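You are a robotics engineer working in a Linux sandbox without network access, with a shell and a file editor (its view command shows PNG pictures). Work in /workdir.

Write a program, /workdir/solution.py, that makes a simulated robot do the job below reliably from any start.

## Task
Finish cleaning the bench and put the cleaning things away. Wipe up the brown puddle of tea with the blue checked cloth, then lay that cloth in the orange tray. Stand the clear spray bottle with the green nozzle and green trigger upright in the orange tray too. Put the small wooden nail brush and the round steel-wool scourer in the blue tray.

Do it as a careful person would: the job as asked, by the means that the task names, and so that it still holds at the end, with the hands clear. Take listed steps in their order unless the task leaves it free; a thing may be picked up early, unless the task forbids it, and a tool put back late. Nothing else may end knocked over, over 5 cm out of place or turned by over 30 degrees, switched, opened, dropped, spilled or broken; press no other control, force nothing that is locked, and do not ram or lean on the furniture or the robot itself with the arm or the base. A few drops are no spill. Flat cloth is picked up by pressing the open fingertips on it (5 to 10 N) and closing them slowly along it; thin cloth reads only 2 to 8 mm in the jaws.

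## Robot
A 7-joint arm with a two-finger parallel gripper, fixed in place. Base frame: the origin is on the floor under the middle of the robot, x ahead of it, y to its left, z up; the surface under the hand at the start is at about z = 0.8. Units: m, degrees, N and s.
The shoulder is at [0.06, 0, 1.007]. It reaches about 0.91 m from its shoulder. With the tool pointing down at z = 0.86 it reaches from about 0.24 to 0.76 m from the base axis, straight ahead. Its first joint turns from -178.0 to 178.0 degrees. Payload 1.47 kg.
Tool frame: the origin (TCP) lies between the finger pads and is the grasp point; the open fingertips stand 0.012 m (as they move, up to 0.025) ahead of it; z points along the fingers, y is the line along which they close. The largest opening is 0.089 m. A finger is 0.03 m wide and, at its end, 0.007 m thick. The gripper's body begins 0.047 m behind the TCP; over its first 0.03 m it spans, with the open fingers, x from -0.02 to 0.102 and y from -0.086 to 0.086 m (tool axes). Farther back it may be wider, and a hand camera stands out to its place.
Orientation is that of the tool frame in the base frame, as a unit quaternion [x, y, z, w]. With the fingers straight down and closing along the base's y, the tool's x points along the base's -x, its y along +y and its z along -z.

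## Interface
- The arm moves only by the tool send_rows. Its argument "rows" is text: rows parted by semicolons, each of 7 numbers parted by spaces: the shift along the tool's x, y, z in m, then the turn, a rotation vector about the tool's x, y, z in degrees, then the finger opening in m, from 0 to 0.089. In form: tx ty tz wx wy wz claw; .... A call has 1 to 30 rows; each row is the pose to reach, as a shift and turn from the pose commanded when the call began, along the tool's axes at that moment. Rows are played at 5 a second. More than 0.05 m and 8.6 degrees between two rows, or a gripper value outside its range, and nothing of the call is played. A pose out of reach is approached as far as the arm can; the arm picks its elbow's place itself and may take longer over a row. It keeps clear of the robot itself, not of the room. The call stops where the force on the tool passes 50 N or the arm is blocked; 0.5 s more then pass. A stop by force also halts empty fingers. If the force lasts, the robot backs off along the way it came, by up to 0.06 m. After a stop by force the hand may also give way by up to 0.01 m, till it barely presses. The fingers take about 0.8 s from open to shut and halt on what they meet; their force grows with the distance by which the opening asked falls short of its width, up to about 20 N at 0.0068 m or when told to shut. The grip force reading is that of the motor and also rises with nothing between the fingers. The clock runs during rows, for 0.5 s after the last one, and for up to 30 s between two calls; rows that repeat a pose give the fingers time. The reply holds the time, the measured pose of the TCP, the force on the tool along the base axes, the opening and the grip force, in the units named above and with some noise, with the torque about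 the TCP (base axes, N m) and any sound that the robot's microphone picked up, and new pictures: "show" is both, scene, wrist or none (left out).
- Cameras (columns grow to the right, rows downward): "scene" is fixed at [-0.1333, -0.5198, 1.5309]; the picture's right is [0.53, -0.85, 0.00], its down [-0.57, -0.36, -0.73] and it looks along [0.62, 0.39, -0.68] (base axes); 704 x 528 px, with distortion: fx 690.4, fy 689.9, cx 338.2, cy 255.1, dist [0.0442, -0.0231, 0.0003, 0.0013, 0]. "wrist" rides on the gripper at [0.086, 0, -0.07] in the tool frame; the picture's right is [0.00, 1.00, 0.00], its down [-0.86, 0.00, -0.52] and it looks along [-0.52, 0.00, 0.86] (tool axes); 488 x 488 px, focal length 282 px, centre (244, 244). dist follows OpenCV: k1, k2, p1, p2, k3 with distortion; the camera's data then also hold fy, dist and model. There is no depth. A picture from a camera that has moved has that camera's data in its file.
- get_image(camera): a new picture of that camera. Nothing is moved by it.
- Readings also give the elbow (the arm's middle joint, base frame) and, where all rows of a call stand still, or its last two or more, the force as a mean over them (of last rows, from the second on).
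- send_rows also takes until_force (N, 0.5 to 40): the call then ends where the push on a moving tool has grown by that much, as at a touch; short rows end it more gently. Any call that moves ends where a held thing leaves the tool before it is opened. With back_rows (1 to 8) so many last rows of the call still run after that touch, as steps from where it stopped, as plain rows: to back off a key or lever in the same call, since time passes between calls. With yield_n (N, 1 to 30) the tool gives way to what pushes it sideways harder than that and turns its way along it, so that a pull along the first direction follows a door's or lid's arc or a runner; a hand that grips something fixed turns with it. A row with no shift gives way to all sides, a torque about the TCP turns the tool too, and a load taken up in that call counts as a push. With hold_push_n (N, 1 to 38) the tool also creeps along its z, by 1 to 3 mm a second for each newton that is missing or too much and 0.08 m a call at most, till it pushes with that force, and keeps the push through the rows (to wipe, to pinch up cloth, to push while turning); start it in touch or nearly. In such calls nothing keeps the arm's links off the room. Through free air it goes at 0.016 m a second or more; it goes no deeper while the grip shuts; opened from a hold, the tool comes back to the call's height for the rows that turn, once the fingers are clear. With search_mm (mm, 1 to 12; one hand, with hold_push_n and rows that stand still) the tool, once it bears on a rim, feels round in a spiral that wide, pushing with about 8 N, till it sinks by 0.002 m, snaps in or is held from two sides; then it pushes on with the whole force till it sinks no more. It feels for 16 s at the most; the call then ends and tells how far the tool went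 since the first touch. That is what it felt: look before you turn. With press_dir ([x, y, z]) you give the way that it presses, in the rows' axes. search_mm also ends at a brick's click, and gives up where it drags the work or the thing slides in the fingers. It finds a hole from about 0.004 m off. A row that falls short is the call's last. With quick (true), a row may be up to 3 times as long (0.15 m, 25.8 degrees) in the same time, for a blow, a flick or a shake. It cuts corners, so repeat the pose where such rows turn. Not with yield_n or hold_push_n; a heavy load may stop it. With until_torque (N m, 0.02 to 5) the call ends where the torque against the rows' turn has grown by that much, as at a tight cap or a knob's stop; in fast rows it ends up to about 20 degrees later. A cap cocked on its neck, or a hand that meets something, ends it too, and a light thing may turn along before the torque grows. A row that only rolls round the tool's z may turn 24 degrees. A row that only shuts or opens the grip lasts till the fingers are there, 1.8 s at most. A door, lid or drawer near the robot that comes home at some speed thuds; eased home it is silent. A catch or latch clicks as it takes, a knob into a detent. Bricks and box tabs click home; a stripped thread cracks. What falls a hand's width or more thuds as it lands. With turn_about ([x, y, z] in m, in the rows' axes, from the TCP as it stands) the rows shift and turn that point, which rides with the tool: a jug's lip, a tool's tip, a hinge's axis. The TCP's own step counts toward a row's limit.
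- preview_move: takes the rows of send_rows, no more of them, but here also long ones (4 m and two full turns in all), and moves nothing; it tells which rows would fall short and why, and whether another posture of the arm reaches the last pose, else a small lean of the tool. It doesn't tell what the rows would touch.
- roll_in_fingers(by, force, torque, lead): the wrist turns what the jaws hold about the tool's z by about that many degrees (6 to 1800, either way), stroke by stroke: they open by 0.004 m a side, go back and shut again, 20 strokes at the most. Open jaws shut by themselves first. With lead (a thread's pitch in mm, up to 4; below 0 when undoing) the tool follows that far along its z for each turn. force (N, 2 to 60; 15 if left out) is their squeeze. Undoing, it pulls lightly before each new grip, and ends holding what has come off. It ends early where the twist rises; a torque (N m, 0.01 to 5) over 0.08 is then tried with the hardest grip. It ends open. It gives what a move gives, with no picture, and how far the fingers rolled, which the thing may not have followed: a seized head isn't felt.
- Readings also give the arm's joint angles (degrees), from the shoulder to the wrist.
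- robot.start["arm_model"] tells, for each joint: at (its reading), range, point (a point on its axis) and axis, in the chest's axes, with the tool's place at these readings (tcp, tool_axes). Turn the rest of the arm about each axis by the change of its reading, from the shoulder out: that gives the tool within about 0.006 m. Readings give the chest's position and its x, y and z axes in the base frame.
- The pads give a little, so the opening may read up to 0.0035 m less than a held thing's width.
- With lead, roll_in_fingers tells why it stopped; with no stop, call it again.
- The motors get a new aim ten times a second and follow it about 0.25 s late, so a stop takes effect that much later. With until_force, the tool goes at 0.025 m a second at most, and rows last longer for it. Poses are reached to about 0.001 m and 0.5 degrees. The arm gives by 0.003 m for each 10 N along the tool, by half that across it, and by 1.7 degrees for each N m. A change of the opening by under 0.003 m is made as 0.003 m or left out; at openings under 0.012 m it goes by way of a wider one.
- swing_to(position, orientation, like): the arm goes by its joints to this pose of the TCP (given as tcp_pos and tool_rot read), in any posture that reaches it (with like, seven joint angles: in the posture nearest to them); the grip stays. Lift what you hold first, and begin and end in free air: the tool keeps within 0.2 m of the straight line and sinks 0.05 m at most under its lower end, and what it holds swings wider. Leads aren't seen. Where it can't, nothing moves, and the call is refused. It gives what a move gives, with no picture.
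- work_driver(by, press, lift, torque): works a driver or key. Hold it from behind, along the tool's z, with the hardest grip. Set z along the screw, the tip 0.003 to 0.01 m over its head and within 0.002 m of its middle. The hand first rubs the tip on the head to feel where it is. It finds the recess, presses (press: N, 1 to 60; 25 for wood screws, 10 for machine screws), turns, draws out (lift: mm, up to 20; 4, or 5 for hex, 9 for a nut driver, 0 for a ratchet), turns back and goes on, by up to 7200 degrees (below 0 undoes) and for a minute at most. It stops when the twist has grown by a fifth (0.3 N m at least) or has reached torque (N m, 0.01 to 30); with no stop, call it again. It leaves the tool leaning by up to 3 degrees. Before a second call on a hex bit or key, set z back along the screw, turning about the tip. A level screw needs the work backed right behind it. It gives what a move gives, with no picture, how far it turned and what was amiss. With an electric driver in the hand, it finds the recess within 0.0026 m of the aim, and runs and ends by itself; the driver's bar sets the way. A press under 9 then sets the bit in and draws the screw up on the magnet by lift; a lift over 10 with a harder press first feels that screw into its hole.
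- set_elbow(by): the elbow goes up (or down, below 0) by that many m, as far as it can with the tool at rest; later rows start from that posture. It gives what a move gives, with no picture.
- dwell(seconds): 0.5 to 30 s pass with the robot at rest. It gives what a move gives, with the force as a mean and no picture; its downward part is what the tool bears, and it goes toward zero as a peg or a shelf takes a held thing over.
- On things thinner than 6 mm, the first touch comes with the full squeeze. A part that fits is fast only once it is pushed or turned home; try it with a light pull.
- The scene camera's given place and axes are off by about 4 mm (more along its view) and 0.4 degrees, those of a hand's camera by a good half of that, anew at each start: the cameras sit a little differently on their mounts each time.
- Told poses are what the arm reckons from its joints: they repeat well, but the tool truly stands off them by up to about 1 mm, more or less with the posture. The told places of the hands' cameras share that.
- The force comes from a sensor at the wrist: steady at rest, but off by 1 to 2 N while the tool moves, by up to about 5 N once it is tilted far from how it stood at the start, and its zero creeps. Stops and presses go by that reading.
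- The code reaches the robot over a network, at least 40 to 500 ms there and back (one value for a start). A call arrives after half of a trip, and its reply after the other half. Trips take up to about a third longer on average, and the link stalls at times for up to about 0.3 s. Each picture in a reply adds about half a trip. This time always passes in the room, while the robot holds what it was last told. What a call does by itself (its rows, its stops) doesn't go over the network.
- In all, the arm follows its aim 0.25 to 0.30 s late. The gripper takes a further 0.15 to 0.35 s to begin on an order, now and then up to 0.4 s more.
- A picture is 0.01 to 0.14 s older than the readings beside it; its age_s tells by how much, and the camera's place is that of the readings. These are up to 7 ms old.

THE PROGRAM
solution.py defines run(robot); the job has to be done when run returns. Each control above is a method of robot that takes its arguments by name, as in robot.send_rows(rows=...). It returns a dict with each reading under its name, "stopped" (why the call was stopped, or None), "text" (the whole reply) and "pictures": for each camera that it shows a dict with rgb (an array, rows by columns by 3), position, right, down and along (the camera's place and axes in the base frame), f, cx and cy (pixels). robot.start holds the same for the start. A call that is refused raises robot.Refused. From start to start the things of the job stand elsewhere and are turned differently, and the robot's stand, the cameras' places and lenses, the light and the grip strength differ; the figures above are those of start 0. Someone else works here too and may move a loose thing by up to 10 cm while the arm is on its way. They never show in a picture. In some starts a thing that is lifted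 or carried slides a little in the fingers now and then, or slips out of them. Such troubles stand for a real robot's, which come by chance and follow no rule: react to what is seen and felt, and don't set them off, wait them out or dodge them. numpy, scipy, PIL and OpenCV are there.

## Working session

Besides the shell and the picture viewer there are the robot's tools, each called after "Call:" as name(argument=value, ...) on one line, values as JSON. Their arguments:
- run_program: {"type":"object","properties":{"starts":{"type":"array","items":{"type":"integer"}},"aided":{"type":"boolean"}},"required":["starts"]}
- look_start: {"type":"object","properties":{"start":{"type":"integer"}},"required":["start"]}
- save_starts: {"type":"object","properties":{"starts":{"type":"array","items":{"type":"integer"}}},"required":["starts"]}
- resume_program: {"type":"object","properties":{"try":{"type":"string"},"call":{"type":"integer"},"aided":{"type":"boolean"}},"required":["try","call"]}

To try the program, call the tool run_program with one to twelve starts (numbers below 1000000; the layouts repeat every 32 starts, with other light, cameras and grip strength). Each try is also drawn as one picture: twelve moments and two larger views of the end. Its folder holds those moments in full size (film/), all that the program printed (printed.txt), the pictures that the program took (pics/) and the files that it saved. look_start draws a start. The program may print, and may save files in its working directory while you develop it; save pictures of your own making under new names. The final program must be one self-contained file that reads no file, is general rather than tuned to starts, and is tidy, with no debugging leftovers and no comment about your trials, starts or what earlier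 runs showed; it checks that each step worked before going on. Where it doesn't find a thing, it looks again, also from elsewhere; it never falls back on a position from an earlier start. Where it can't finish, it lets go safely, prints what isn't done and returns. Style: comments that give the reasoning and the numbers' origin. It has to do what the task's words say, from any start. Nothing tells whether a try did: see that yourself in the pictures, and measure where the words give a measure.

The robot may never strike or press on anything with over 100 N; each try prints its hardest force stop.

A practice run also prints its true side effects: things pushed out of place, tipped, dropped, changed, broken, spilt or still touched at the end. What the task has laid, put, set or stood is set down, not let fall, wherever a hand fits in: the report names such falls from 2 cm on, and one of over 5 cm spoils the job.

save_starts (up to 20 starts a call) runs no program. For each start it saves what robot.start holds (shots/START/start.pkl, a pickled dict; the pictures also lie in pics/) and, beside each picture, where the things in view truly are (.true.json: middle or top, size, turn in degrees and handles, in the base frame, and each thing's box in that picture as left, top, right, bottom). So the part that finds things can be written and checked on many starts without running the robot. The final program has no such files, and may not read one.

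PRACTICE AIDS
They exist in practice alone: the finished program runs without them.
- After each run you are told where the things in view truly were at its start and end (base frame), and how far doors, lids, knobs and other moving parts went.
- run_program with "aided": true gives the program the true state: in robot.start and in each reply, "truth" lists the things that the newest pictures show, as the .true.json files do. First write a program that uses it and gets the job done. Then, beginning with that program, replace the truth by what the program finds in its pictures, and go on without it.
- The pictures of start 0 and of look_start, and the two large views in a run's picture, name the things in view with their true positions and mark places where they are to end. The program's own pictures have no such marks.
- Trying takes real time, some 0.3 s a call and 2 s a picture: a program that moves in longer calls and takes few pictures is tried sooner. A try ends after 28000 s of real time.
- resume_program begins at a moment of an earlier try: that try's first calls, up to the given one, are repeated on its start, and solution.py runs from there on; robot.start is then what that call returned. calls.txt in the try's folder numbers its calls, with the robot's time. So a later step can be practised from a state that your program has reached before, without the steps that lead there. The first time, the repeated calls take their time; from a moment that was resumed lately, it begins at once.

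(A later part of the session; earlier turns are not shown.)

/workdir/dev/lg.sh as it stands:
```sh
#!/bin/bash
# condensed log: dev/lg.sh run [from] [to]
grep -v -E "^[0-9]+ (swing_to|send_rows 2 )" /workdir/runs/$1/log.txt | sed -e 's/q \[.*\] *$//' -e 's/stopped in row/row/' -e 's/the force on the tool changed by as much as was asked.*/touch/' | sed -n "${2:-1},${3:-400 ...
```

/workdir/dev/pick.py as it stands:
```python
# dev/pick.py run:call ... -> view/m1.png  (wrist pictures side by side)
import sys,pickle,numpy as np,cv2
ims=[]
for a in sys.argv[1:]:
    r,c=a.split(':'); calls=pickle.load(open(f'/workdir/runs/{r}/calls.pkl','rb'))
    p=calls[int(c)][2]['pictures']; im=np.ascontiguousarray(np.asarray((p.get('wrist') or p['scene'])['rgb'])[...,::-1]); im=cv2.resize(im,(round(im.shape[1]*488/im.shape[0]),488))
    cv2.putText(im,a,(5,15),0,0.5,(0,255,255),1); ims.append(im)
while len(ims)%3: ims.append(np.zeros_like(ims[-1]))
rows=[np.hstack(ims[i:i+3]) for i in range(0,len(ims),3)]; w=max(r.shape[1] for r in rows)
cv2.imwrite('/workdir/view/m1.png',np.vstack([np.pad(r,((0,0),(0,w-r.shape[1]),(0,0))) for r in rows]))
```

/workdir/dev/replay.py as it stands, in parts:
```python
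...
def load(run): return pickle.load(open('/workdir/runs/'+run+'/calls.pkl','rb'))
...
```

Call:
run_program(starts=[60,53,7,85,92,46,33,45])

```text
start 60: the program ran to its end; ended at 660 s after 312 calls; force stops 0; side effects: none; picture: runs/025_start60/film.png
truly, at the start (base frame, m): checked cloth middle [0.317, -0.229, 0.803], its own corners [[0.384, -0.291, 0.805], [0.387, -0.287, 0.806], [0.369, -0.289, 0.809], [0.368, -0.284, 0.808]], 26% lying open; tray top [0.28, 0.255, 0.804], turned 74.0 degrees; green-topped spray bottle middle [0.3, -0.41, 0.907], turned -90.0 degrees; nail brush middle [0.454, -0.201, 0.817], turned -86.0 degrees; tray top [0.735, -0.006, 0.804], turned -4.0 degrees; steel scourer middle [0.418, -0.416, 0.817], turned 40.0 degrees; green nozzle middle [0.3, -0.356, 1.064], turned to 0.0 degrees (shut 0.0, open 90.0); green trigger middle [0.3, -0.355, 1.028], turned to -0.0 degrees (shut 0.0, open 30.0); spray head middle [0.3, -0.408, 0.941], turned -90.0 degrees
truly, at the end (base frame, m): checked cloth middle [0.315, 0.198, 0.82], its own corners [[0.333, 0.273, 0.815], [0.33, 0.27, 0.814], [0.331, 0.272, 0.832], [0.33, 0.266, 0.833]], 13% lying open; tray top [0.28, 0.255, 0.804], turned 74.0 degrees; green-topped spray bottle middle [0.228, 0.224, 0.911], turned 50.0 degrees; nail brush middle [0.799, 0.022, 0.821], turned 49.0 degrees; tray top [0.735, -0.006, 0.804], turned -4.0 degrees; steel scourer middle [0.749, -0.048, 0.821], turned -171.0 degrees; blue nozzle middle [0.624, 0.018, 1.068], turned to 0.0 degrees (shut 0.0, open 90.0); spray head middle [0.674, 0.009, 0.945], turned -10.0 degrees; blue trigger middle [0.623, 0.018, 1.032], turned to -0.0 degrees (shut 0.0, open 30.0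); kitchen cleaner trigger middle [0.767, -0.286, 1.025], turned to -0.0 degrees (shut 0.0, open 20.0); blue-topped spray bottle middle [0.677, 0.009, 0.911], turned -10.0 degrees; soap dispenser pump middle [0.86, -0.2, 0.958], slid to -0.0 (shut 0.0, open 0.013); plastic tray middle [0.735, -0.006, 0.826], turned -4.0 degrees; sponge middle [0.64, -0.21, 0.816]; kitchen cleaner middle [0.78, -0.32, 0.935], turned -70.0 degrees
truly, parts that move: green nozzle turns from 0 (shut) to 90 (open) degrees: 0 at the start, 0 to 0 on the way, 0 at the end; green trigger turns from 0 (shut) to 30 (open) degrees: -0 at the start, -0 to -0 on the way, -0 at the end; blue nozzle turns from 0 (shut) to 90 (open) degrees: 0 at the start, 0 to 0 on the way, 0 at the end; blue trigger turns from 0 (shut) to 30 (open) degrees: -0 at the start, -0 to -0 on the way, -0 at the end; kitchen cleaner trigger turns from 0 (shut) to 20 (open) degrees: -0 at the start, -0 to -0 on the way, -0 at the end; soap dispenser pump slides from 0 (shut) to 13 (open) mm: -0 at the start, -0 to -0 on the way, -0 at the end
While trying to stand the bottle in the orange tray: the jaws do not hold the bottle
While trying to put the nail brush in the blue tray: stopped in row 5: the held thing left the tool; the commanded pose is now the measured one
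While trying to put the nail brush in the blue tray: stopped in row 4: the held thing left the tool; the commanded pose is now the measured one
While trying to put the scourer in the blue tray: stopped in row 13: the held thing left the tool; the commanded pose is now the measured one
All done.

start 53: the program ran to its end; ended at 445 s after 191 calls; force stops 0; side effects: none; picture: runs/025_start53/film.png
truly, at the start (base frame, m): checked cloth middle [0.422, 0.169, 0.803], its own corners [[0.513, 0.172, 0.805], [0.512, 0.177, 0.806], [0.501, 0.163, 0.809], [0.496, 0.165, 0.808]], 26% lying open; tray top [0.172, 0.503, 0.804], turned -138.0 degrees; green-topped spray bottle middle [0.537, 0.028, 0.907], turned -45.0 degrees; nail brush middle [0.433, 0.363, 0.817], turned -164.0 degrees; steel scourer middle [0.665, 0.074, 0.817], turned -45.0 degrees; green nozzle middle [0.499, 0.066, 1.064], turned to 0.0 degrees (shut 0.0, open 90.0); green trigger middle [0.499, 0.067, 1.028], turned to -0.0 degrees (shut 0.0, open 30.0); spray head middle [0.536, 0.03, 0.941], turned -45.0 degrees
truly, at the end (base frame, m): checked cloth middle [0.17, 0.582, 0.817], its own corners [[0.22, 0.618, 0.805], [0.216, 0.622, 0.805], [0.209, 0.635, 0.827], [0.203, 0.632, 0.828]], 11% lying open; tray top [0.172, 0.503, 0.804], turned -138.0 degrees; green-topped spray bottle middle [0.245, 0.528, 0.911], turned 20.0 degrees; nail brush middle [0.591, 0.617, 0.821], turned -123.0 degrees; tray top [0.535, 0.594, 0.804], turned 34.0 degrees; steel scourer middle [0.552, 0.541, 0.821], turned 58.0 degrees; blue nozzle middle [0.432, 0.545, 1.068], turned to 0.0 degrees (shut 0.0, open 90.0); spray head middle [0.477, 0.568, 0.945], turned 27.0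 degrees; blue trigger middle [0.431, 0.544, 1.032], turned to -0.0 degrees (shut 0.0, open 30.0); spray head middle [0.242, 0.527, 0.945], turned 20.0 degrees; green nozzle middle [0.194, 0.51, 1.068], turned to 0.0 degrees (shut 0.0, open 90.0); green trigger middle [0.193, 0.51, 1.032], turned to -0.0 degrees (shut 0.0, open 30.0); blue-topped spray bottle middle [0.479, 0.569, 0.911], turned 27.0 degrees; kitchen cleaner trigger middle [0.78, 0.447, 1.025], turned to -0.0 degrees (shut 0.0, open 20.0); soap dispenser pump middle [0.785, 0.573, 0.958], slid to -0.0 (shut 0.0, open 0.013); plastic tray middle [0.535, 0.594, 0.826], turned 34.0 degrees
truly, parts that move: green nozzle turns from 0 (shut) to 90 (open) degrees: 0 at the start, 0 to 0 on the way, 0 at the end; green trigger turns from 0 (shut) to 30 (open) degrees: -0 at the start, -0 to -0 on the way, -0 at the end; blue nozzle turns from 0 (shut) to 90 (open) degrees: 0 at the start, 0 to 0 on the way, 0 at the end; blue trigger turns from 0 (shut) to 30 (open) degrees: -0 at the start, -0 to -0 on the way, -0 at the end; kitchen cleaner trigger turns from 0 (shut) to 20 (open) degrees: -0 at the start, -0 to -0 on the way, -0 at the end; soap dispenser pump slides from 0 (shut) to 13 (open) mm: -0 at the start, -0 to -0 on the way, -0 at the end
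All done.

start 7: the program ran to its end; ended at 406 s after 193 calls; force stops 0; side effects: none; picture: runs/025_start7/film.png
truly, at the start (base frame, m): checked cloth middle [0.367, -0.229, 0.803], its own corners [[0.434, -0.291, 0.805], [0.437, -0.287, 0.806], [0.419, -0.289, 0.809], [0.418, -0.284, 0.808]], 26% lying open; tray top [0.47, 0.212, 0.804], turned -169.0 degrees; green-topped spray bottle middle [0.35, -0.41, 0.907], turned -90.0 degrees; nail brush middle [0.57, -0.329, 0.817], turned -50.0 degrees; tray top [0.76, 0.01, 0.804], turned -90.0 degrees; steel scourer middle [0.724, -0.344, 0.817], turned -177.0 degrees; green nozzle middle [0.35, -0.356, 1.064], turned to 0.0 degrees (shut 0.0, open 90.0); green trigger middle [0.35, -0.355, 1.028], turned to -0.0 degrees (shut 0.0, open 30.0); spray head middle [0.35, -0.408, 0.941], turned -90.0 degrees
truly, at the end (base frame, m): checked cloth middle [0.505, 0.272, 0.818], its own corners [[0.44, 0.265, 0.806], [0.443, 0.263, 0.806], [0.441, 0.253, 0.832], [0.446, 0.255, 0.833]], 11% lying open; tray top [0.47, 0.212, 0.804], turned -169.0 degrees; green-topped spray bottle middle [0.535, 0.186, 0.911], turned -11.0 degrees; nail brush middle [0.795, -0.037, 0.821], turned 52.0 degrees; tray top [0.76, 0.01, 0.804], turned -90.0 degrees; steel scourer middle [0.737, 0.0, 0.821], turned -110.0 degrees; spray head middle [0.771, 0.072, 0.945], turned -97.0 degrees; blue nozzle middle [0.778, 0.123, 1.068], turned to 0.0 degrees (shut 0.0, open 90.0); blue trigger middle [0.778, 0.124, 1.032], turned to -0.0 degrees (shut 0.0, open 30.0); spray head middle [0.533, 0.186, 0.945], turned -11.0 degrees; green nozzle middle [0.483, 0.195, 1.068], turned to 0.0 degrees (shut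 0.0, open 90.0); green trigger middle [0.482, 0.195, 1.032], turned to -0.0 degrees (shut 0.0, open 30.0); blue-topped spray bottle middle [0.771, 0.069, 0.911], turned -97.0 degrees; kitchen cleaner trigger middle [0.817, -0.286, 1.025], turned to -0.0 degrees (shut 0.0, open 20.0); plastic tray middle [0.76, 0.01, 0.826], turned -90.0 degrees; soap dispenser pump middle [0.91, -0.2, 0.958], slid to -0.0 (shut 0.0, open 0.013)
truly, parts that move: green nozzle turns from 0 (shut) to 90 (open) degrees: 0 at the start, 0 to 0 on the way, 0 at the end; green trigger turns from 0 (shut) to 30 (open) degrees: -0 at the start, -0 to -0 on the way, -0 at the end; blue nozzle turns from 0 (shut) to 90 (open) degrees: 0 at the start, 0 to 0 on the way, 0 at the end; blue trigger turns from 0 (shut) to 30 (open) degrees: -0 at the start, -0 to -0 on the way, -0 at the end; kitchen cleaner trigger turns from 0 (shut) to 20 (open) degrees: -0 at the start, -0 to -0 on the way, -0 at the end; soap dispenser pump slides from 0 (shut) to 13 (open) mm: -0 at the start, -0 to -0 on the way, -0 at the end
All done.

start 85: the program ran to its end; ended at 446 s after 192 calls; force stops 0; side effects: none; picture: runs/025_start85/film.png
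truly, at the start (base frame, m): checked cloth middle [0.421, 0.169, 0.803], its own corners [[0.512, 0.172, 0.805], [0.512, 0.177, 0.806], [0.501, 0.163, 0.809], [0.496, 0.166, 0.808]], 26% lying open; tray top [0.172, 0.503, 0.804], turned -138.0 degrees; green-topped spray bottle middle [0.537, 0.029, 0.907], turned -45.0 degrees; nail brush middle [0.433, 0.364, 0.817], turned -164.0 degrees; tray top [0.534, 0.594, 0.804], turned 34.0 degrees; steel scourer middle [0.665, 0.075, 0.817], turned -45.0 degrees; blue nozzle middle [0.431, 0.545, 1.068], turned to 0.0 degrees (shut 0.0, open 90.0); blue trigger middle [0.431, 0.544, 1.032], turned to -0.0 degrees (shut 0.0, open 30.0); plastic tray middle [0.172, 0.503, 0.826], turned -138.0 degrees; checked cloth middle [0.138, 0.459, 0.807], its own corners [[0.137, 0.368, 0.809], [0.142, 0.369, 0.81], [0.128, 0.38, 0.813], [0.131, 0.385, 0.813]], 26% lying open; spray head middle [0.477, 0.569, 0.945], turned 27.0 degrees; blue-topped spray bottle middle [0.479, 0.57, 0.911], turned 27.0 degrees
truly, at the end (base frame, m): checked cloth middle [0.178, 0.571, 0.82], its own corners [[0.221, 0.608, 0.805], [0.22, 0.61, 0.806], [0.224, 0.607, 0.81], [0.206, 0.624, 0.806]], 13% lying open; tray top [0.172, 0.503, 0.804], turned -138.0 degrees; green-topped spray bottle middle [0.237, 0.509, 0.911], turned 110.0 degrees; nail brush middle [0.551, 0.56, 0.821], turned -64.0 degrees; tray top [0.534, 0.594, 0.804], turned 34.0 degrees; steel scourer middle [0.6, 0.621, 0.821], turned -36.0 degrees; blue nozzle middle [0.431, 0.545, 1.068], turned to 0.0 degrees (shut 0.0, open 90.0); spray head middle [0.477, 0.569, 0.945], turned 27.0 degrees; blue trigger middle [0.431, 0.544, 1.032], turned to -0.0 degrees (shut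 0.0, open 30.0); green nozzle middle [0.255, 0.459, 1.068], turned to 0.0 degrees (shut 0.0, open 90.0); green trigger middle [0.256, 0.458, 1.032], turned to -0.0 degrees (shut 0.0, open 30.0); spray head middle [0.237, 0.507, 0.945], turned 110.0 degrees; blue-topped spray bottle middle [0.479, 0.57, 0.911], turned 27.0 degrees; kitchen cleaner trigger middle [0.78, 0.447, 1.025], turned to -0.0 degrees (shut 0.0, open 20.0); plastic tray middle [0.534, 0.594, 0.826], turned 34.0 degrees; soap dispenser pump middle [0.785, 0.573, 0.958], slid to -0.0 (shut 0.0, open 0.013)
truly, parts that move: blue nozzle turns from 0 (shut) to 90 (open) degrees: 0 at the start, 0 to 0 on the way, 0 at the end; blue trigger turns from 0 (shut) to 30 (open) degrees: -0 at the start, -0 to -0 on the way, -0 at the end; green nozzle turns from 0 (shut) to 90 (open) degrees: 0 at the start, 0 to 0 on the way, 0 at the end; green trigger turns from 0 (shut) to 30 (open) degrees: -0 at the start, -0 to -0 on the way, -0 at the end; right double base unit door turns from 0 (shut) to 108 (open) degrees: 0 at the start, 0 to 0 on the way, 0 at the end; left double base unit door turns from 0 (shut) to 108 (open) degrees: 0 at the start, 0 to 0 on the way, 0 at the end; top drawer slides from 0 (shut) to 475 (open) mm: 0 at the start, 0 to 0 on the way, 0 at the end; kitchen cleaner trigger turns from 0 (shut) to 20 (open) degrees: -0 at the start, -0 to -0 on the way, -0 at the end
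All done.

start 92: the program ran to its end; ended at 599 s after 252 calls; force stops 0; side effects: none; picture: runs/025_start92/film.png
truly, at the start (base frame, m): checked cloth middle [0.317, -0.229, 0.803], its own corners [[0.384, -0.291, 0.805], [0.387, -0.287, 0.806], [0.369, -0.289, 0.809], [0.368, -0.284, 0.808]], 26% lying open; tray top [0.28, 0.255, 0.804], turned 74.0 degrees; green-topped spray bottle middle [0.3, -0.41, 0.907], turned -90.0 degrees; nail brush middle [0.454, -0.201, 0.817], turned -86.0 degrees; tray top [0.735, -0.006, 0.804], turned -4.0 degrees; steel scourer middle [0.418, -0.416, 0.817], turned 40.0 degrees; blue nozzle middle [0.623, 0.018, 1.068], turned to 0.0 degrees (shut 0.0, open 90.0); blue trigger middle [0.623, 0.018, 1.032], turned to -0.0 degrees (shut 0.0, open 30.0); green nozzle middle [0.3, -0.356, 1.064], turned to 0.0 degrees (shut 0.0, open 90.0); spray head middle [0.674, 0.009, 0.945], turned -11.0 degrees; green trigger middle [0.3, -0.355, 1.028], turned to -0.0 degrees (shut 0.0, open 30.0); spray head middle [0.3, -0.408, 0.941], turned -90.0 degrees; blue-topped spray bottle middle [0.676, 0.008, 0.911], turned -11.0 degrees; sponge middle [0.64, -0.21, 0.816]; plastic tray middle [0.28, 0.255, 0.826], turned 74.0 degrees; kitchen cleaner trigger middle [0.767, -0.286, 1.025], turned to -0.0 degrees (shut 0.0, open 20.0)
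truly, at the end (base frame, m): checked cloth middle [0.315, 0.195, 0.82], its own corners [[0.322, 0.274, 0.817], [0.315, 0.273, 0.817], [0.336, 0.268, 0.82], [0.339, 0.261, 0.822]], 13% lying open; tray top [0.28, 0.255, 0.804], turned 74.0 degrees; green-topped spray bottle middle [0.225, 0.218, 0.911], turned 50.0 degrees; nail brush middle [0.803, 0.026, 0.821], turned 45.0 degrees; tray top [0.735, -0.006, 0.804], turned -4.0 degrees; steel scourer middle [0.762, -0.054, 0.821], turned 168.0 degrees; blue nozzle middle [0.623, 0.018, 1.068], turned to 0.0 degrees (shut 0.0, open 90.0); spray head middle [0.674, 0.009, 0.945], turned -11.0 degrees; blue trigger middle [0.623, 0.018, 1.032], turned to -0.0 degrees (shut 0.0, open 30.0); kitchen cleaner trigger middle [0.767, -0.286, 1.025], turned to -0.0 degrees (shut 0.0, open 20.0); blue-topped spray bottle middle [0.676, 0.008, 0.911], turned -11.0 degrees; soap dispenser pump middle [0.86, -0.2, 0.958], slid to -0.0 (shut 0.0, open 0.013); plastic tray middle [0.735, -0.006, 0.826], turned -4.0 degrees; sponge middle [0.64, -0.21, 0.816]; kitchen cleaner middle [0.78, -0.32, 0.935], turned -70.0 degrees
truly, parts that move: blue nozzle turns from 0 (shut) to 90 (open) degrees: 0 at the start, 0 to 0 on the way, 0 at the end; blue trigger turns from 0 (shut) to 30 (open) degrees: -0 at the start, -0 to -0 on the way, -0 at the end; green nozzle turns from 0 (shut) to 90 (open) degrees: 0 at the start, 0 to 0 on the way, 0 at the end; green trigger turns from 0 (shut) to 30 (open) degrees: -0 at the start, -0 to -0 on the way, -0 at the end; kitchen cleaner trigger turns from 0 (shut) to 20 (open) degrees: -0 at the start, -0 to -0 on the way, -0 at the end; soap dispenser pump slides from 0 (shut) to 13 (open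) mm: -0 at the start, -0 to -0 on the way, -0 at the end
While trying to put the nail brush in the blue tray: the arm fell short of its pose
While trying to put the nail brush in the blue tray: the arm fell short of its pose
While trying to put the nail brush in the blue tray: the arm fell short of its pose
While trying to put the nail brush in the blue tray: the brush is no longer where it was
All done.

start 46: the program ran to its end; ended at 737 s after 298 calls; force stops 0; side effects: tray was pushed out of place; picture: runs/025_start46/film.png
truly, at the start (base frame, m): checked cloth middle [0.417, -0.229, 0.803], its own corners [[0.484, -0.291, 0.805], [0.487, -0.287, 0.806], [0.469, -0.289, 0.809], [0.468, -0.284, 0.808]], 26% lying open; tray top [0.378, 0.208, 0.804], turned 96.0 degrees; green-topped spray bottle middle [0.4, -0.41, 0.907], turned -90.0 degrees; nail brush middle [0.541, -0.111, 0.817], turned -101.0 degrees; tray top [0.81, 0.01, 0.804], turned -90.0 degrees; steel scourer middle [0.614, -0.33, 0.817], turned 164.0 degrees; plastic tray middle [0.378, 0.208, 0.826], turned 96.0 degrees; checked cloth middle [0.362, 0.26, 0.807], its own corners [[0.289, 0.315, 0.809], [0.287, 0.311, 0.81], [0.304, 0.315, 0.813], [0.306, 0.31, 0.813]], 26% lying open; funnel middle [0.4, 0.52, 0.862], turned -90.0 degrees; measuring jug middle [0.775, 0.25, 0.872], turned 110.0 degrees
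truly, at the end (base frame, m): checked cloth middle [0.449, 0.167, 0.816], its own corners [[0.449, 0.108, 0.805], [0.456, 0.109, 0.805], [0.475, 0.108, 0.827], [0.471, 0.115, 0.829]], 10% lying open; tray top [0.378, 0.208, 0.804], turned 96.0 degrees; green-topped spray bottle middle [0.355, 0.145, 0.911], turned -18.0 degrees; nail brush middle [0.906, -0.044, 0.821], turned -149.0 degrees; tray top [0.89, 0.034, 0.804], turned -71.0 degrees; steel scourer middle [0.862, 0.003, 0.821], turned -160.0 degrees; blue nozzle middle [0.87, 0.146, 1.068], turned to 0.0 degrees (shut 0.0, open 90.0); spray head middle [0.88, 0.096, 0.945], turned -78.0 degrees; blue trigger middle [0.869, 0.147, 1.032], turned to -0.0 degrees (shut 0.0, open 30.0); spray head middle [0.353, 0.145, 0.945], turned -18.0 degrees; kitchen cleaner trigger middle [0.867, -0.286, 1.025], turned to -0.0 degrees (shut 0.0, open 20.0); blue-topped spray bottle middle [0.881, 0.093, 0.911], turned -78.0 degrees; green nozzle middle [0.304, 0.161, 1.068], turned to 0.0 degrees (shut 0.0, open 90.0); green trigger middle [0.303, 0.161, 1.032], turned to -0.0 degrees (shut 0.0, open 30.0); measuring jug middle [0.775, 0.25, 0.872], turned 110.0 degrees; soap dispenser pump middle [0.96, -0.2, 0.958], slid to -0.0 (shut 0.0, open 0.013)
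truly, parts that move: green nozzle turns from 0 (shut) to 90 (open) degrees: 0 at the start, 0 to 0 on the way, 0 at the end; green trigger turns from 0 (shut) to 30 (open) degrees: -0 at the start, -0 to -0 on the way, -0 at the end; blue nozzle turns from 0 (shut) to 90 (open) degrees: 0 at the start, 0 to 0 on the way, 0 at the end; right double base unit door turns from 0 (shut) to 108 (open) degrees: 0 at the start, 0 to 0 on the way, 0 at the end; left double base unit door turns from 0 (shut) to 108 (open) degrees: 0 at the start, 0 to 0 on the way, 0 at the end; blue trigger turns from 0 (shut) to 30 (open) degrees: -0 at the start, -0 to -0 on the way, -0 at the end; second drawer slides from 0 (shut) to 475 (open) mm: 0 at the start, 0 to 0 on the way, 0 at the end; kitchen cleaner trigger turns from 0 (shut) to 20 (open) degrees: -0 at the start, -0 to -0 on the way, -0 at the end
While trying to put the nail brush in the blue tray: stopped in row 15: the held thing left the tool; the commanded pose is now the measured one
While trying to put the nail brush in the blue tray: the brush is no longer where it was
All done.

start 33: the program ran to its end; ended at 423 s after 191 calls; force stops 0; side effects: none; picture: runs/025_start33/film.png
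truly, at the start (base frame, m): checked cloth middle [0.367, -0.229, 0.803], its own corners [[0.434, -0.291, 0.805], [0.437, -0.287, 0.806], [0.419, -0.289, 0.809], [0.418, -0.284, 0.808]], 26% lying open; tray top [0.408, 0.213, 0.804], turned 106.0 degrees; green-topped spray bottle middle [0.35, -0.41, 0.907], turned -90.0 degrees; nail brush middle [0.552, -0.447, 0.817], turned -177.0 degrees; steel scourer middle [0.526, -0.184, 0.817], turned 95.0 degrees; green nozzle middle [0.35, -0.356, 1.064], turned to 0.0 degrees (shut 0.0, open 90.0); green trigger middle [0.35, -0.355, 1.028], turned to -0.0 degrees (shut 0.0, open 30.0); spray head middle [0.35, -0.408, 0.941], turned -90.0 degrees; sponge middle [0.69, -0.21, 0.816]; kitchen cleaner trigger middle [0.817, -0.286, 1.025], turned to -0.0 degrees (shut 0.0, open 20.0); kitchen cleaner middle [0.83, -0.32, 0.935], turned -70.0 degrees; scrubbing brush middle [0.707, -0.52, 0.842], turned -10.0 degrees
truly, at the end (base frame, m): checked cloth middle [0.475, 0.178, 0.819], its own corners [[0.451, 0.252, 0.815], [0.447, 0.248, 0.816], [0.458, 0.249, 0.83], [0.461, 0.246, 0.831]], 11% lying open; tray top [0.408, 0.213, 0.804], turned 106.0 degrees; green-topped spray bottle middle [0.387, 0.146, 0.911], turned -8.0 degrees; nail brush middle [0.801, -0.026, 0.821], turned -116.0 degrees; tray top [0.76, 0.01, 0.804], turned -90.0 degrees; steel scourer middle [0.729, -0.017, 0.821], turned 152.0 degrees; spray head middle [0.771, 0.072, 0.945], turned -97.0 degrees; blue nozzle middle [0.778, 0.123, 1.068], turned to 0.0 degrees (shut 0.0, open 90.0); blue trigger middle [0.778, 0.124, 1.032], turned to -0.0 degrees (shut 0.0, open 30.0); spray head middle [0.384, 0.147, 0.945], turned -8.0 degrees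; blue-topped spray bottle middle [0.771, 0.069, 0.911], turned -97.0 degrees; kitchen cleaner trigger middle [0.817, -0.286, 1.025], turned to -0.0 degrees (shut 0.0, open 20.0); green nozzle middle [0.333, 0.154, 1.068], turned to 0.0 degrees (shut 0.0, open 90.0); green trigger middle [0.333, 0.154, 1.032], turned to -0.0 degrees (shut 0.0, open 30.0); soap dispenser pump middle [0.91, -0.2, 0.958], slid to -0.0 (shut 0.0, open 0.013); plastic tray middle [0.76, 0.01, 0.826], turned -90.0 degrees
truly, parts that move: green nozzle turns from 0 (shut) to 90 (open) degrees: 0 at the start, 0 to 0 on the way, 0 at the end; green trigger turns from 0 (shut) to 30 (open) degrees: -0 at the start, -0 to -0 on the way, -0 at the end; kitchen cleaner trigger turns from 0 (shut) to 20 (open) degrees: -0 at the start, -0 to -0 on the way, -0 at the end; blue nozzle turns from 0 (shut) to 90 (open) degrees: 0 at the start, 0 to 0 on the way, 0 at the end; blue trigger turns from 0 (shut) to 30 (open) degrees: -0 at the start, -0 to -0 on the way, -0 at the end; soap dispenser pump slides from 0 (shut) to 13 (open) mm: -0 at the start, -0 to -0 on the way, -0 at the end
All done.

start 45: the program ran to its end; ended at 426 s after 193 calls; force stops 0; side effects: none; picture: runs/025_start45/film.png
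truly, at the start (base frame, m): checked cloth middle [0.367, -0.179, 0.803], its own corners [[0.434, -0.241, 0.805], [0.437, -0.237, 0.806], [0.419, -0.239, 0.809], [0.418, -0.234, 0.808]], 26% lying open; tray top [0.378, 0.289, 0.804], turned -24.0 degrees; green-topped spray bottle middle [0.35, -0.36, 0.907], turned -90.0 degrees; nail brush middle [0.589, -0.076, 0.817], turned -115.0 degrees; tray top [0.76, 0.06, 0.804], turned -90.0 degrees; steel scourer middle [0.723, -0.321, 0.817], turned -164.0 degrees; plastic tray middle [0.378, 0.289, 0.826], turned -24.0 degrees; checked cloth middle [0.431, 0.276, 0.807], its own corners [[0.515, 0.312, 0.809], [0.513, 0.316, 0.81], [0.508, 0.299, 0.813], [0.503, 0.3, 0.813]], 27% lying open; green nozzle middle [0.35, -0.306, 1.064], turned to 0.0 degrees (shut 0.0, open 90.0); green trigger middle [0.35, -0.305, 1.028], turned to -0.0 degrees (shut 0.0, open 30.0); spray head middle [0.771, 0.122, 0.945], turned -97.0 degrees; blue trigger middle [0.778, 0.174, 1.032], turned to -0.0 degrees (shut 0.0, open 30.0); spray head middle [0.35, -0.358, 0.941], turned -90.0 degrees; blue-topped spray bottle middle [0.771, 0.119, 0.911], turned -97.0 degrees
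truly, at the end (base frame, m): checked cloth middle [0.316, 0.264, 0.819], its own corners [[0.386, 0.238, 0.814], [0.386, 0.242, 0.814], [0.385, 0.236, 0.832], [0.381, 0.236, 0.833]], 13% lying open; tray top [0.378, 0.289, 0.804], turned -24.0 degrees; green-topped spray bottle middle [0.351, 0.355, 0.911], turned 42.0 degrees; nail brush middle [0.791, 0.014, 0.821], turned 53.0 degrees; tray top [0.76, 0.06, 0.804], turned -90.0 degrees; steel scourer middle [0.716, 0.031, 0.821], turned 114.0 degrees; spray head middle [0.771, 0.122, 0.945], turned -97.0 degrees; blue nozzle middle [0.778, 0.173, 1.068], turned to 0.0 degrees (shut 0.0, open 90.0); blue trigger middle [0.778, 0.174, 1.032], turned to -0.0 degrees (shut 0.0, open 30.0); blue-topped spray bottle middle [0.771, 0.119, 0.911], turned -97.0 degrees; kitchen cleaner trigger middle [0.817, -0.236, 1.025], turned to -0.0 degrees (shut 0.0, open 20.0); plastic tray middle [0.76, 0.06, 0.826], turned -90.0 degrees; soap dispenser pump middle [0.91, -0.15, 0.958], slid to -0.0 (shut 0.0, open 0.013); measuring jug middle [0.725, 0.3, 0.872], turned 110.0 degrees
truly, parts that move: green nozzle turns from 0 (shut) to 90 (open) degrees: 0 at the start, 0 to 0 on the way, 0 at the end; green trigger turns from 0 (shut) to 30 (open) degrees: -0 at the start, -0 to -0 on the way, -0 at the end; blue trigger turns from 0 (shut) to 30 (open) degrees: -0 at the start, -0 to -0 on the way, -0 at the end; blue nozzle turns from 0 (shut) to 90 (open) degrees: 0 at the start, 0 to 0 on the way, 0 at the end; kitchen cleaner trigger turns from 0 (shut) to 20 (open) degrees: -0 at the start, -0 to -0 on the way, -0 at the end; soap dispenser pump slides from 0 (shut) to 13 (open) mm: -0 at the start, -0 to -0 on the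 way, -0 at the end
All done.
```

```bash
cd /workdir; dev/lg.sh 025_start46 | awk '/== put_away brush/{f=1} f' | grep -v "image wrist" | head -100 | cut -c1-175
```

```text
== put_away brush
  > find brush Thing(0.546 -0.112 y80 s1.00) 0.1s
  > find blue Thing(0.816 0.010 y-90 s0.89) 0.1s
  > approaches  App([ 0.78  -0.026  0.834 12.974  7.963 -0.678] hov[ 0.775 -0.027  0.904] cost 0.19 clear 0.023) 6.2s
  > approaches  App([ 0.84  -0.043  0.836 55.245 27.06  -9.726] hov[ 0.829 -0.051  0.906] cost 1.82 clear 0.019) 7.7s
== take brush
  > find brush Thing(0.546 -0.112 y80 s1.00) 0.1s
  > approaches  App([   0.547   -0.106    0.832 -100.309   27.084   -0.012] hov[ 0.553 -0.073  0.912] cost 0.34 clear 0.060) 1.8s
  > route  n20 z 406 375 344 313 282 251 220 189 158 127 clear 0.057 0.0s
131 send_rows 21  t 288.2 p [0.5528, -0.0737, 0.9102] F [0.4, -0.2, -0.1] gap 0.058 
  > home_in brush App([   0.542   -0.106    0.832 -100.309   27.084   -0.012] hov[ 0.548 -0.073  0.912] cost 0.34 clear 0.060) 2.0s
134 send_rows 18 {'until_force': 3.0} t 294.4 p [0.5417, -0.1067, 0.8322] F [0.2, -0.2, -0.1] gap 0.058 
  > share brush 1.0 0.0s
  > is_in_place brush True 0.0s
136 send_rows 11  t 298.8 p [0.5419, -0.1064, 0.8314] F [0.6, -0.2, -0.4] gap 0.036 
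137 send_rows 4  t 300.4 p [0.5445, -0.0957, 0.8572] F [0.4, 0.1, -0.8] gap 0.036 
  > approaches  App([ 0.845 -0.051  0.837 39.924 25.755 -6.404] hov[ 0.824 -0.061  0.907] cost 1.71 clear 0.013) 7.5s
== set_down brush
  > route  n23 z 57 57 57 57 58 58 58 89 107 107 107 107 clear 0.002 2.1s
138 send_rows 28  t 316.5 p [0.6094, -0.0741, 0.8585] F [0.2, 0.7, -1.0] gap 0.036 
139 send_rows 15  t 320.4 p [0.8243, -0.0607, 0.9065] F [0.1, -0.1, -0.5] gap 0.0 q [-29, 55, 38, 62, -21, 47, -38] STOP row 15: the held thing left the tool; the commanded po
!! MISHAP put_away brush row 15: the held thing left the tool; the commanded pose is now the measured one
== let_go 
140 send_rows 8  t 324.1 p [0.8242, -0.0606, 0.9063] F [0.2, 0.1, -0.5] gap 0.0353 
141 send_rows 6  t 326.2 p [0.7996, -0.0716, 0.9605] F [0.3, 0.1, -0.6] gap 0.0353 
== put_away brush
  > route  n16 z 175 205 235 265 295 325 355 385 clear 0.044 0.0s
142 send_rows 17  t 330.4 p [0.5779, -0.0505, 1.1994] F [0.1, -0.2, -0.6] gap 0.0353 
  > find brush Thing(0.721 -0.110 y-76 s0.98) FALLEN 0.1s
  > find brush Thing(0.723 -0.109 y-75 s0.97) FALLEN 0.0s
== roll_brush 
== take brush
  > find brush Thing(0.723 -0.112 y-76 s0.98) FALLEN 0.1s
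  > approaches  App([  0.718  -0.094   0.85  -75.52    7.801   0.   ] hov[ 0.718 -0.093  0.92 ] cost 13.73 clear -0.003) 0.9s
  > route  n18 z 403 370 336 303 270 236 203 170 136 clear 0.048 0.0s
152 send_rows 19  t 346.4 p [0.7188, -0.0936, 0.9194] F [0.3, 0.2, -0.4] gap 0.058 
  > find brush Thing(0.719 -0.112 y-75 s1.00) FALLEN 0.0s
  > approaches  App([  0.715  -0.095   0.849 -75.155   5.346   0.   ] hov[ 0.713 -0.09   0.919] cost 5.59 clear 0.001) 0.8s
  > route  n10 z 119 119 119 119 119 119 119 119 119 119 clear 0.047 0.0s
154 send_rows 11  t 350.8 p [0.7137, -0.0896, 0.9198] F [0.2, 0.2, -0.4] gap 0.058 
  > home_in brush App([  0.715  -0.095   0.849 -75.155   5.346   0.   ] hov[ 0.713 -0.09   0.919] cost 5.59 clear 0.001) 1.9s
156 send_rows 15 {'until_force': 3.0} t 355.2 p [0.7149, -0.0952, 0.8486] F [-0.2, -0.4, -0.3] gap 0.058 
  > share brush 0.9202873441908095 0.0s
  > is_in_place brush True 0.0s
158 send_rows 11  t 360.0 p [0.7152, -0.095, 0.8496] F [-0.1, -0.2, -0.3] gap 0.0281 
159 send_rows 4  t 361.6 p [0.7137, -0.0929, 0.8744] F [0.3, 0.3, -0.8] gap 0.0281 
  > approaches  App([   0.578   -0.107    0.863 -191.624    2.452  -58.086] hov[ 0.577 -0.108  0.864] cost 0.23 clear 0.038) 2.8s
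  > route  n16 z 75 75 75 75 73 68 60 54 clear 0.000 1.5s
160 send_rows 28  t 372.4 p [0.5252, -0.1091, 0.8651] F [0.2, 0.3, -1.1] gap 0.0281 
161 send_rows 14  t 376.1 p [0.5777, -0.1078, 0.8644] F [-0.1, 0.5, -0.6] gap 0.0281 
162 send_rows 25 {'until_force': 2.0} t 380.2 p [0.5776, -0.1082, 0.844] F [0.1, 0.2, 0.4] gap 0.0281 q [-24, 38, -10, 97, 57, 86, 132] STOP row 16: touch
163 send_rows 9  t 382.9 p [0.5776, -0.1083, 0.8438] F [0.1, 0.2, -0.3] gap 0.0356 
164 send_rows 16  t 386.9 p [0.5698, -0.1521, 0.8436] F [0.2, 0.6, -0.4] gap 0.0356 
166 send_rows 6  t 391.0 p [0.5697, -0.1523, 0.8741] F [0.3, -0.2, -0.2] gap 0.0598 
== put_away brush
  > route  n28 z 94 112 130 148 166 194 239 284 329 400 clear 0.059 1.3s
167 send_rows 28  t 398.7 p [0.544, -0.143, 0.9478] F [0.3, -0.3, -0.4] gap 0.0598 
168 send_rows 28  t 405.2 p [0.5509, -0.145, 1.0846] F [0.2, -0.5, 0.2] gap 0.0598 
169 send_rows 10  t 408.0 p [0.5579, -0.1488, 1.1988] F [0.3, 0.4, -0.4] gap 0.0598 
  > find brush Thing(0.590 -0.055 y-22 s0.98) FALLEN 0.1s
== roll_brush 
== take brush
  > find brush Thing(0.588 -0.056 y-19 s0.99) FALLEN 0.1s
  > approaches  App([  0.588  -0.056   0.848 -19.011   0.051   0.   ] hov[ 0.588 -0.056  0.918] cost 0.01 clear 0.057) 0.8s
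  > route  n15 z 400 380 360 339 319 299 279 259 239 219 199 179 159 139 118 clear 0.060 0.0s
176 send_rows 16  t 420.6 p [0.5872, -0.0568, 0.9189] F [0.5, -0.1, -0.1] gap 0.0576 
  > find brush Thing(0.587 -0.056 y-18 s1.00) FALLEN 0.0s
  > approaches  App([  0.587  -0.056   0.848 -17.602   0.059   0.   ] hov[ 0.587 -0.056  0.918] cost 0.01 clear 0.057) 0.8s
  > route  n10 z 119 119 119 119 119 119 119 119 118 118 clear 0.060 0.0s
178 send_rows 11  t 425.0 p [0.5877, -0.0561, 0.9188] F [0.2, 0.0, -0.1] gap 0.0576 
  > home_in brush App([  0.587  -0.056   0.848 -17.602   0.059   0.   ] hov[ 0.587 -0.056  0.918] cost 0.01 clear 0.057) 1.8s
180 send_rows 15 {'until_force': 3.0} t 429.4 p [0.5872, -0.0553, 0.8472] F [0.4, 0.0, 0.1] gap 0.0576 
  > share brush 0.7388994428846571 0.0s
  > is_in_place brush False 0.0s
!! MISHAP put_away brush the brush is no longer where it was
== let_go 
182 send_rows 5  t 431.8 p [0.5875, -0.0558, 0.9083] F [0.6, 0.1, -0.2] gap 0.0576 
== put_away brush
  > route  n13 z 131 153 176 198 220 243 265 288 310 333 355 378 400 clear 0.060 0.0s
183 send_rows 14  t 435.4 p [0.5776, -0.0546, 1.2003] F [0.4, -0.1, -0.5] gap 0.0576 
  > find brush Thing(0.588 -0.056 y-20 s0.99) FALLEN 0.1s
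== roll_brush 
== take brush
  > find brush Thing(0.589 -0.056 y-21 s0.98) FALLEN 0.1s
  > approaches  App([  0.589  -0.056   0.848 -21.032   0.061   0.   ] hov[ 0.589 -0.056  0.918] cost 0.01 clear 0.057) 0.8s
  > route  n15 z 400 380 360 340 319 299 279 259 239 219 199 179 159 139 118 clear 0.060 0.0s
190 send_rows 16  t 446.9 p [0.5893, -0.0545, 0.9181] F [0.1, -0.2, -0.6] gap 0.0576 
  > find brush Thing(0.587 -0.056 y-20 s1.00) FALLEN 0.0s
  > approaches  App([  0.587  -0.056   0.848 -19.852   0.059   0.   ] hov[ 0.587 -0.056  0.918] cost 0.01 clear 0.058) 0.8s
  > route  n10 z 118 118 118 118 118 118 118 118 118 118 clear 0.060 0.0s
192 send_rows 11  t 451.3 p [0.5879, -0.0573, 0.9191] F [0.4, 0.1, -0.2] gap 0.0576 
  > home_in brush App([  0.587  -0.056   0.848 -19.852   0.059   0.   ] hov[ 0.587 -0.056  0.918] cost 0.01 clear 0.058) 1.8s
194 send_rows 15 {'until_force': 3.0} t 455.7 p [0.587, -0.0556, 0.8477] F [0.3, -0.1, -0.1] gap 0.0576 
  > share brush 0.7038670116000705 0.0s
  > is_in_place brush True 0.0s
196 send_rows 11  t 459.8 p [0.587, -0.0555, 0.8483] F [0.4, -0.1, 0.0] gap 0.0281 
197 send_rows 4  t 461.5 p [0.5871, -0.0563, 0.8737] F [0.2, 0.1, -0.8] gap 0.0281 
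  > approaches  App([   0.568   -0.052    0.862 -185.649    0.074  -57.848] hov[ 0.568 -0.052  0.863] cost 0.01 clear 0.051) 2.7s
  > route  n15 z 74 74 74 73 73 72 71 69 68 66 64 64 63 63 63 clear 0.030 1.4s
198 send_rows 28  t 472.1 p [0.5703, -0.0525, 0.8669] F [0.3, -0.1, -0.5] gap 0.0281 
```

```bash
cd /workdir; grep -v swing_to runs/025_start92/log.txt | awk '/== put_away brush/{f=1} f' | grep -v "image wrist" | head -36 | cut -c1-185
```

```text
== put_away brush
118 send_rows 2  t 261.2 p [0.377, -0.1605, 1.22] F [0.1, -0.1, 0.2] gap 0.0886 q [-56, -45, 15, 121, 19, 73, -16]  
  > find brush Thing(0.458 -0.202 y-86 s1.00) 0.1s
121 send_rows 2  t 266.6 p [0.6392, -0.0847, 1.2193] F [-0.2, -0.9, -0.1] gap 0.0886 q [-12, 1, 4, 85, 0, 64, 0]  
124 send_rows 2  t 271.3 p [0.64, 0.0789, 1.2204] F [0.0, -0.5, 0.7] gap 0.0886 q [-4, 1, 12, 86, 0, 63, 0]  
  > find blue Thing(0.737 -0.004 y-4 s0.81) 0.0s
  > approaches  App([ 0.774 -0.05   0.834 92.792  7.436 -7.842] hov[ 0.769 -0.055  0.904] cost 0.86 clear 0.017) 5.9s
  > approaches  App([ 0.796  0.023  0.838 31.346 25.887 17.067] hov[0.788 0.005 0.908] cost 3.66 clear 0.010) 7.5s
== take brush
127 send_rows 2  t 288.6 p [0.3781, -0.1603, 1.2203] F [0.0, -0.5, 0.2] gap 0.0886 q [-56, -45, 16, 121, 19, 73, -16]  
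  > find brush Thing(0.458 -0.201 y-86 s1.00) 0.1s
  > approaches  App([  0.457  -0.196   0.832 -85.628  25.903  -0.008] hov[ 0.456 -0.174  0.912] cost 0.15 clear 0.060) 1.8s
  > route  n17 z 402 366 329 293 257 220 184 148 112 clear 0.058 0.0s
129 send_rows 18  t 292.8 p [0.3827, -0.161, 1.2027] F [0.2, -0.2, 0.2] gap 0.0576 q [-57, -45, 18, 124, 19, 71, -13]  
!! MISHAP put_away brush the arm fell short of its pose
== let_go 
== put_away brush
131 send_rows 2  t 295.3 p [0.3775, -0.1607, 1.2198] F [0.4, -0.3, 0.2] gap 0.0886 q [-56, -45, 15, 122, 19, 73, -16]  
  > find brush Thing(0.458 -0.201 y-86 s1.00) 0.1s
134 send_rows 2  t 300.8 p [0.6417, -0.0853, 1.2201] F [-0.1, -0.3, 0.2] gap 0.0886 q [-14, 2, 6, 85, 0, 63, 0]  
137 send_rows 2  t 304.0 p [0.6422, 0.077, 1.22] F [-0.1, -0.7, 0.2] gap 0.0886 q [-6, 2, 13, 85, 0, 63, 0]  
  > find blue Thing(0.737 -0.005 y-3 s0.82) 0.1s
  > approaches  App([ 0.768 -0.051  0.834 92.097  6.328 -6.767] hov[ 0.765 -0.054  0.904] cost 0.82 clear 0.015) 6.2s
  > approaches  App([ 0.796  0.024  0.838 31.857 25.5   16.514] hov[0.79  0.011 0.908] cost 3.52 clear 0.010) 7.5s
== take brush
140 send_rows 2  t 321.7 p [0.377, -0.1603, 1.2207] F [-0.1, -0.3, 0.1] gap 0.0886 q [-56, -45, 15, 121, 19, 73, -16]  
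  > find brush Thing(0.458 -0.201 y-86 s1.00) 0.1s
  > approaches  App([  0.457  -0.196   0.831 -85.728  25.421   0.003] hov[ 0.456 -0.181  0.911] cost 0.16 clear 0.060) 1.9s
  > route  n17 z 403 366 330 293 257 221 184 148 111 clear 0.057 0.0s
142 send_rows 18  t 325.8 p [0.3783, -0.1601, 1.2167] F [-0.1, -0.2, 0.1] gap 0.0576 q [-56, -45, 16, 122, 19, 72, -16]  
!! MISHAP put_away brush the arm fell short of its pose
== let_go 
== put_away brush
144 send_rows 2  t 328.3 p [0.3777, -0.1606, 1.2196] F [-0.1, -0.3, 0.5] gap 0.0886 q [-56, -45, 15, 122, 19, 73, -16]  
  > find brush Thing(0.457 -0.201 y-86 s1.00) 0.1s
147 send_rows 2  t 333.8 p [0.6417, -0.0843, 1.2191] F [-0.2, -0.7, 0.2] gap 0.0886 q [-11, 2, 3, 85, 0, 63, 0]  
```

```bash
cd /workdir; python - <<'E'
import pickle
C=pickle.load(open('runs/025_start92/calls.pkl','rb'))
for i in (129,142):
    print(C[i][1]['rows'][:400]); print(C[i][2]['text'][:900]); print()
C=pickle.load(open('runs/025_start46/calls.pkl','rb'))
print(C[139][2]['text'][:900])
E
grep -E "find blue|find brush" runs/025_start46/log.txt; grep -l "fell short" runs/*/log.txt; python dev/pick.py 025_start46:135 025_start46:145 025_start46:153
```

```text
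-0.00522 -0.00148 0.01794 -1.69315 -0.25229 2.99349 0.05800; -0.01045 -0.00296 0.03588 -3.37406 -0.50313 5.99406 0.05800; -0.01567 -0.00444 0.05382 -5.04276 -0.75211 9.00169 0.05800; -0.02090 -0.00592 0.07176 -6.69925 -0.99878 12.01632 0.05800; -0.02612 -0.00740 0.08970 -8.34356 -1.24271 15.03793 0.05800; -0.03134 -0.00888 0.10764 -9.97569 -1.48346 18.06647 0.05800; -0.03657 -0.01036 0.12558 -11.5
time: 292.8
tcp_pos: [0.3827, -0.161, 1.2027]
tool_rot: [0.934, -0.251, 0.244, 0.067]
wrist_force: [0.2, -0.2, 0.2]
torque: [0.06, 0.03, 0.01]
finger_gap: 0.0576
grasp_force: 0.1
joint angles: [-57.2, -45.2, 17.6, 123.8, 18.8, 71.1, -12.9]
elbow: [-0.02, 0.1539, 1.249]
out of reach, approached as far as the arm can: row 2 (row 2: the arm would meet the robot's body; short by 0.02 m and 4.0 degrees)
joints allow a turn about the tool's z of: [0.0, -20.0]
chest position: [-0.0002, 0.0002, 1.007]
chest axes: [[1.0, 0.0, 0.0], [0.0, 1.0, 0.0], [0.0, 0.0, 1.0]]

-0.00508 -0.00107 0.01808 -1.72677 -0.29361 3.00615 0.05800; -0.01016 -0.00214 0.03617 -3.43877 -0.58600 6.02092 0.05800; -0.01525 -0.00321 0.05425 -5.13602 -0.87662 9.04426 0.05800; -0.02033 -0.00427 0.07234 -6.81851 -1.16498 12.07613 0.05800; -0.02541 -0.00534 0.09042 -8.48624 -1.45052 15.11648 0.05800; -0.03049 -0.00641 0.10850 -10.13921 -1.73274 18.16526 0.05800; -0.03558 -0.00748 0.12659 -11.
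time: 325.8
tcp_pos: [0.3783, -0.1601, 1.2167]
tool_rot: [0.938, -0.227, 0.253, 0.063]
wrist_force: [-0.1, -0.2, 0.1]
torque: [0.05, 0.0, 0.01]
finger_gap: 0.0576
grasp_force: 0.0
joint angles: [-56.0, -45.1, 15.6, 122.2, 19.1, 72.4, -15.8]
elbow: [-0.0241, 0.1501, 1.2501]
out of reach, approached as far as the arm can: row 1 (row 1: the arm would meet the robot's body; short by 0.015 m and 3.0 degrees)
joints allow a turn about the tool's z of: [0.0, -20.0]
chest position: [-0.0002, 0.0002, 1.007]
chest axes: [[1.0, 0.0, 0.0], [0.0, 1.0, 0.0], [0.0, 0.0, 1.0]]

time: 320.4
tcp_pos: [0.8243, -0.0607, 0.9065]
tool_rot: [0.92, 0.319, 0.227, -0.021]
wrist_force: [0.1, -0.1, -0.5]
torque: [0.04, 0.0, 0.03]
finger_gap: 0.0
grasp_force: 19.9
joint angles: [-28.7, 55.0, 37.5, 62.5, -20.7, 47.3, -38.1]
elbow: [0.3068, -0.0989, 1.1411]
joints allow a turn about the tool's z of: [240.0, -150.0]
chest position: [-0.0, 0.0002, 1.007]
chest axes: [[1.0, 0.0, 0.0], [0.0, 1.0, 0.0], [0.0, 0.0, 1.0]]
stopped in row 15: the held thing left the tool; the commanded pose is now the measured one
  > find brush Thing(0.547 -0.112 y79 s1.00) 0.7s
  > find blue Thing(0.816 0.009 y-90 s0.92) 0.5s
  > find brush Thing(0.546 -0.112 y80 s1.00) 1.4s
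  > find brush Thing(0.546 -0.112 y80 s1.00) 0.1s
  > find blue Thing(0.816 0.010 y-90 s0.89) 0.1s
  > find brush Thing(0.546 -0.112 y80 s1.00) 0.1s
  > find brush Thing(0.721 -0.110 y-76 s0.98) FALLEN 0.1s
  > find brush Thing(0.723 -0.109 y-75 s0.97) FALLEN 0.0s
  > find brush Thing(0.723 -0.112 y-76 s0.98) FALLEN 0.1s
  > find brush Thing(0.719 -0.112 y-75 s1.00) FALLEN 0.0s
  > find brush Thing(0.590 -0.055 y-22 s0.98) FALLEN 0.1s
  > find brush Thing(0.588 -0.056 y-19 s0.99) FALLEN 0.1s
  > find brush Thing(0.587 -0.056 y-18 s1.00) FALLEN 0.0s
  > find brush Thing(0.588 -0.056 y-20 s0.99) FALLEN 0.1s
  > find brush Thing(0.589 -0.056 y-21 s0.98) FALLEN 0.1s
  > find brush Thing(0.587 -0.056 y-20 s1.00) FALLEN 0.0s
  > find brush Thing(0.578 -0.033 y175 s0.91) FALLEN 0.1s
  > find brush Thing(0.578 -0.033 y175 s0.90) FALLEN 0.1s
  > find brush Thing(0.580 -0.033 y175 s1.00) FALLEN 0.0s
  > find brush Thing(0.570 -0.024 y-32 s1.00) 0.1s
  > find blue Thing(0.896 0.034 y-71 s0.92) 0.0s
  > find brush Thing(0.570 -0.024 y-32 s1.00) 0.1s
  > find brush Thing(0.915 -0.040 y26 s1.00) 0.1s
  > find blue Thing(0.897 0.035 y-71 s0.93) 0.0s
  > find brush Thing(0.916 -0.044 y30 s1.00) 0.1s
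runs/010_start21/log.txt
runs/011_start4/log.txt
runs/025_start92/log.txt
```

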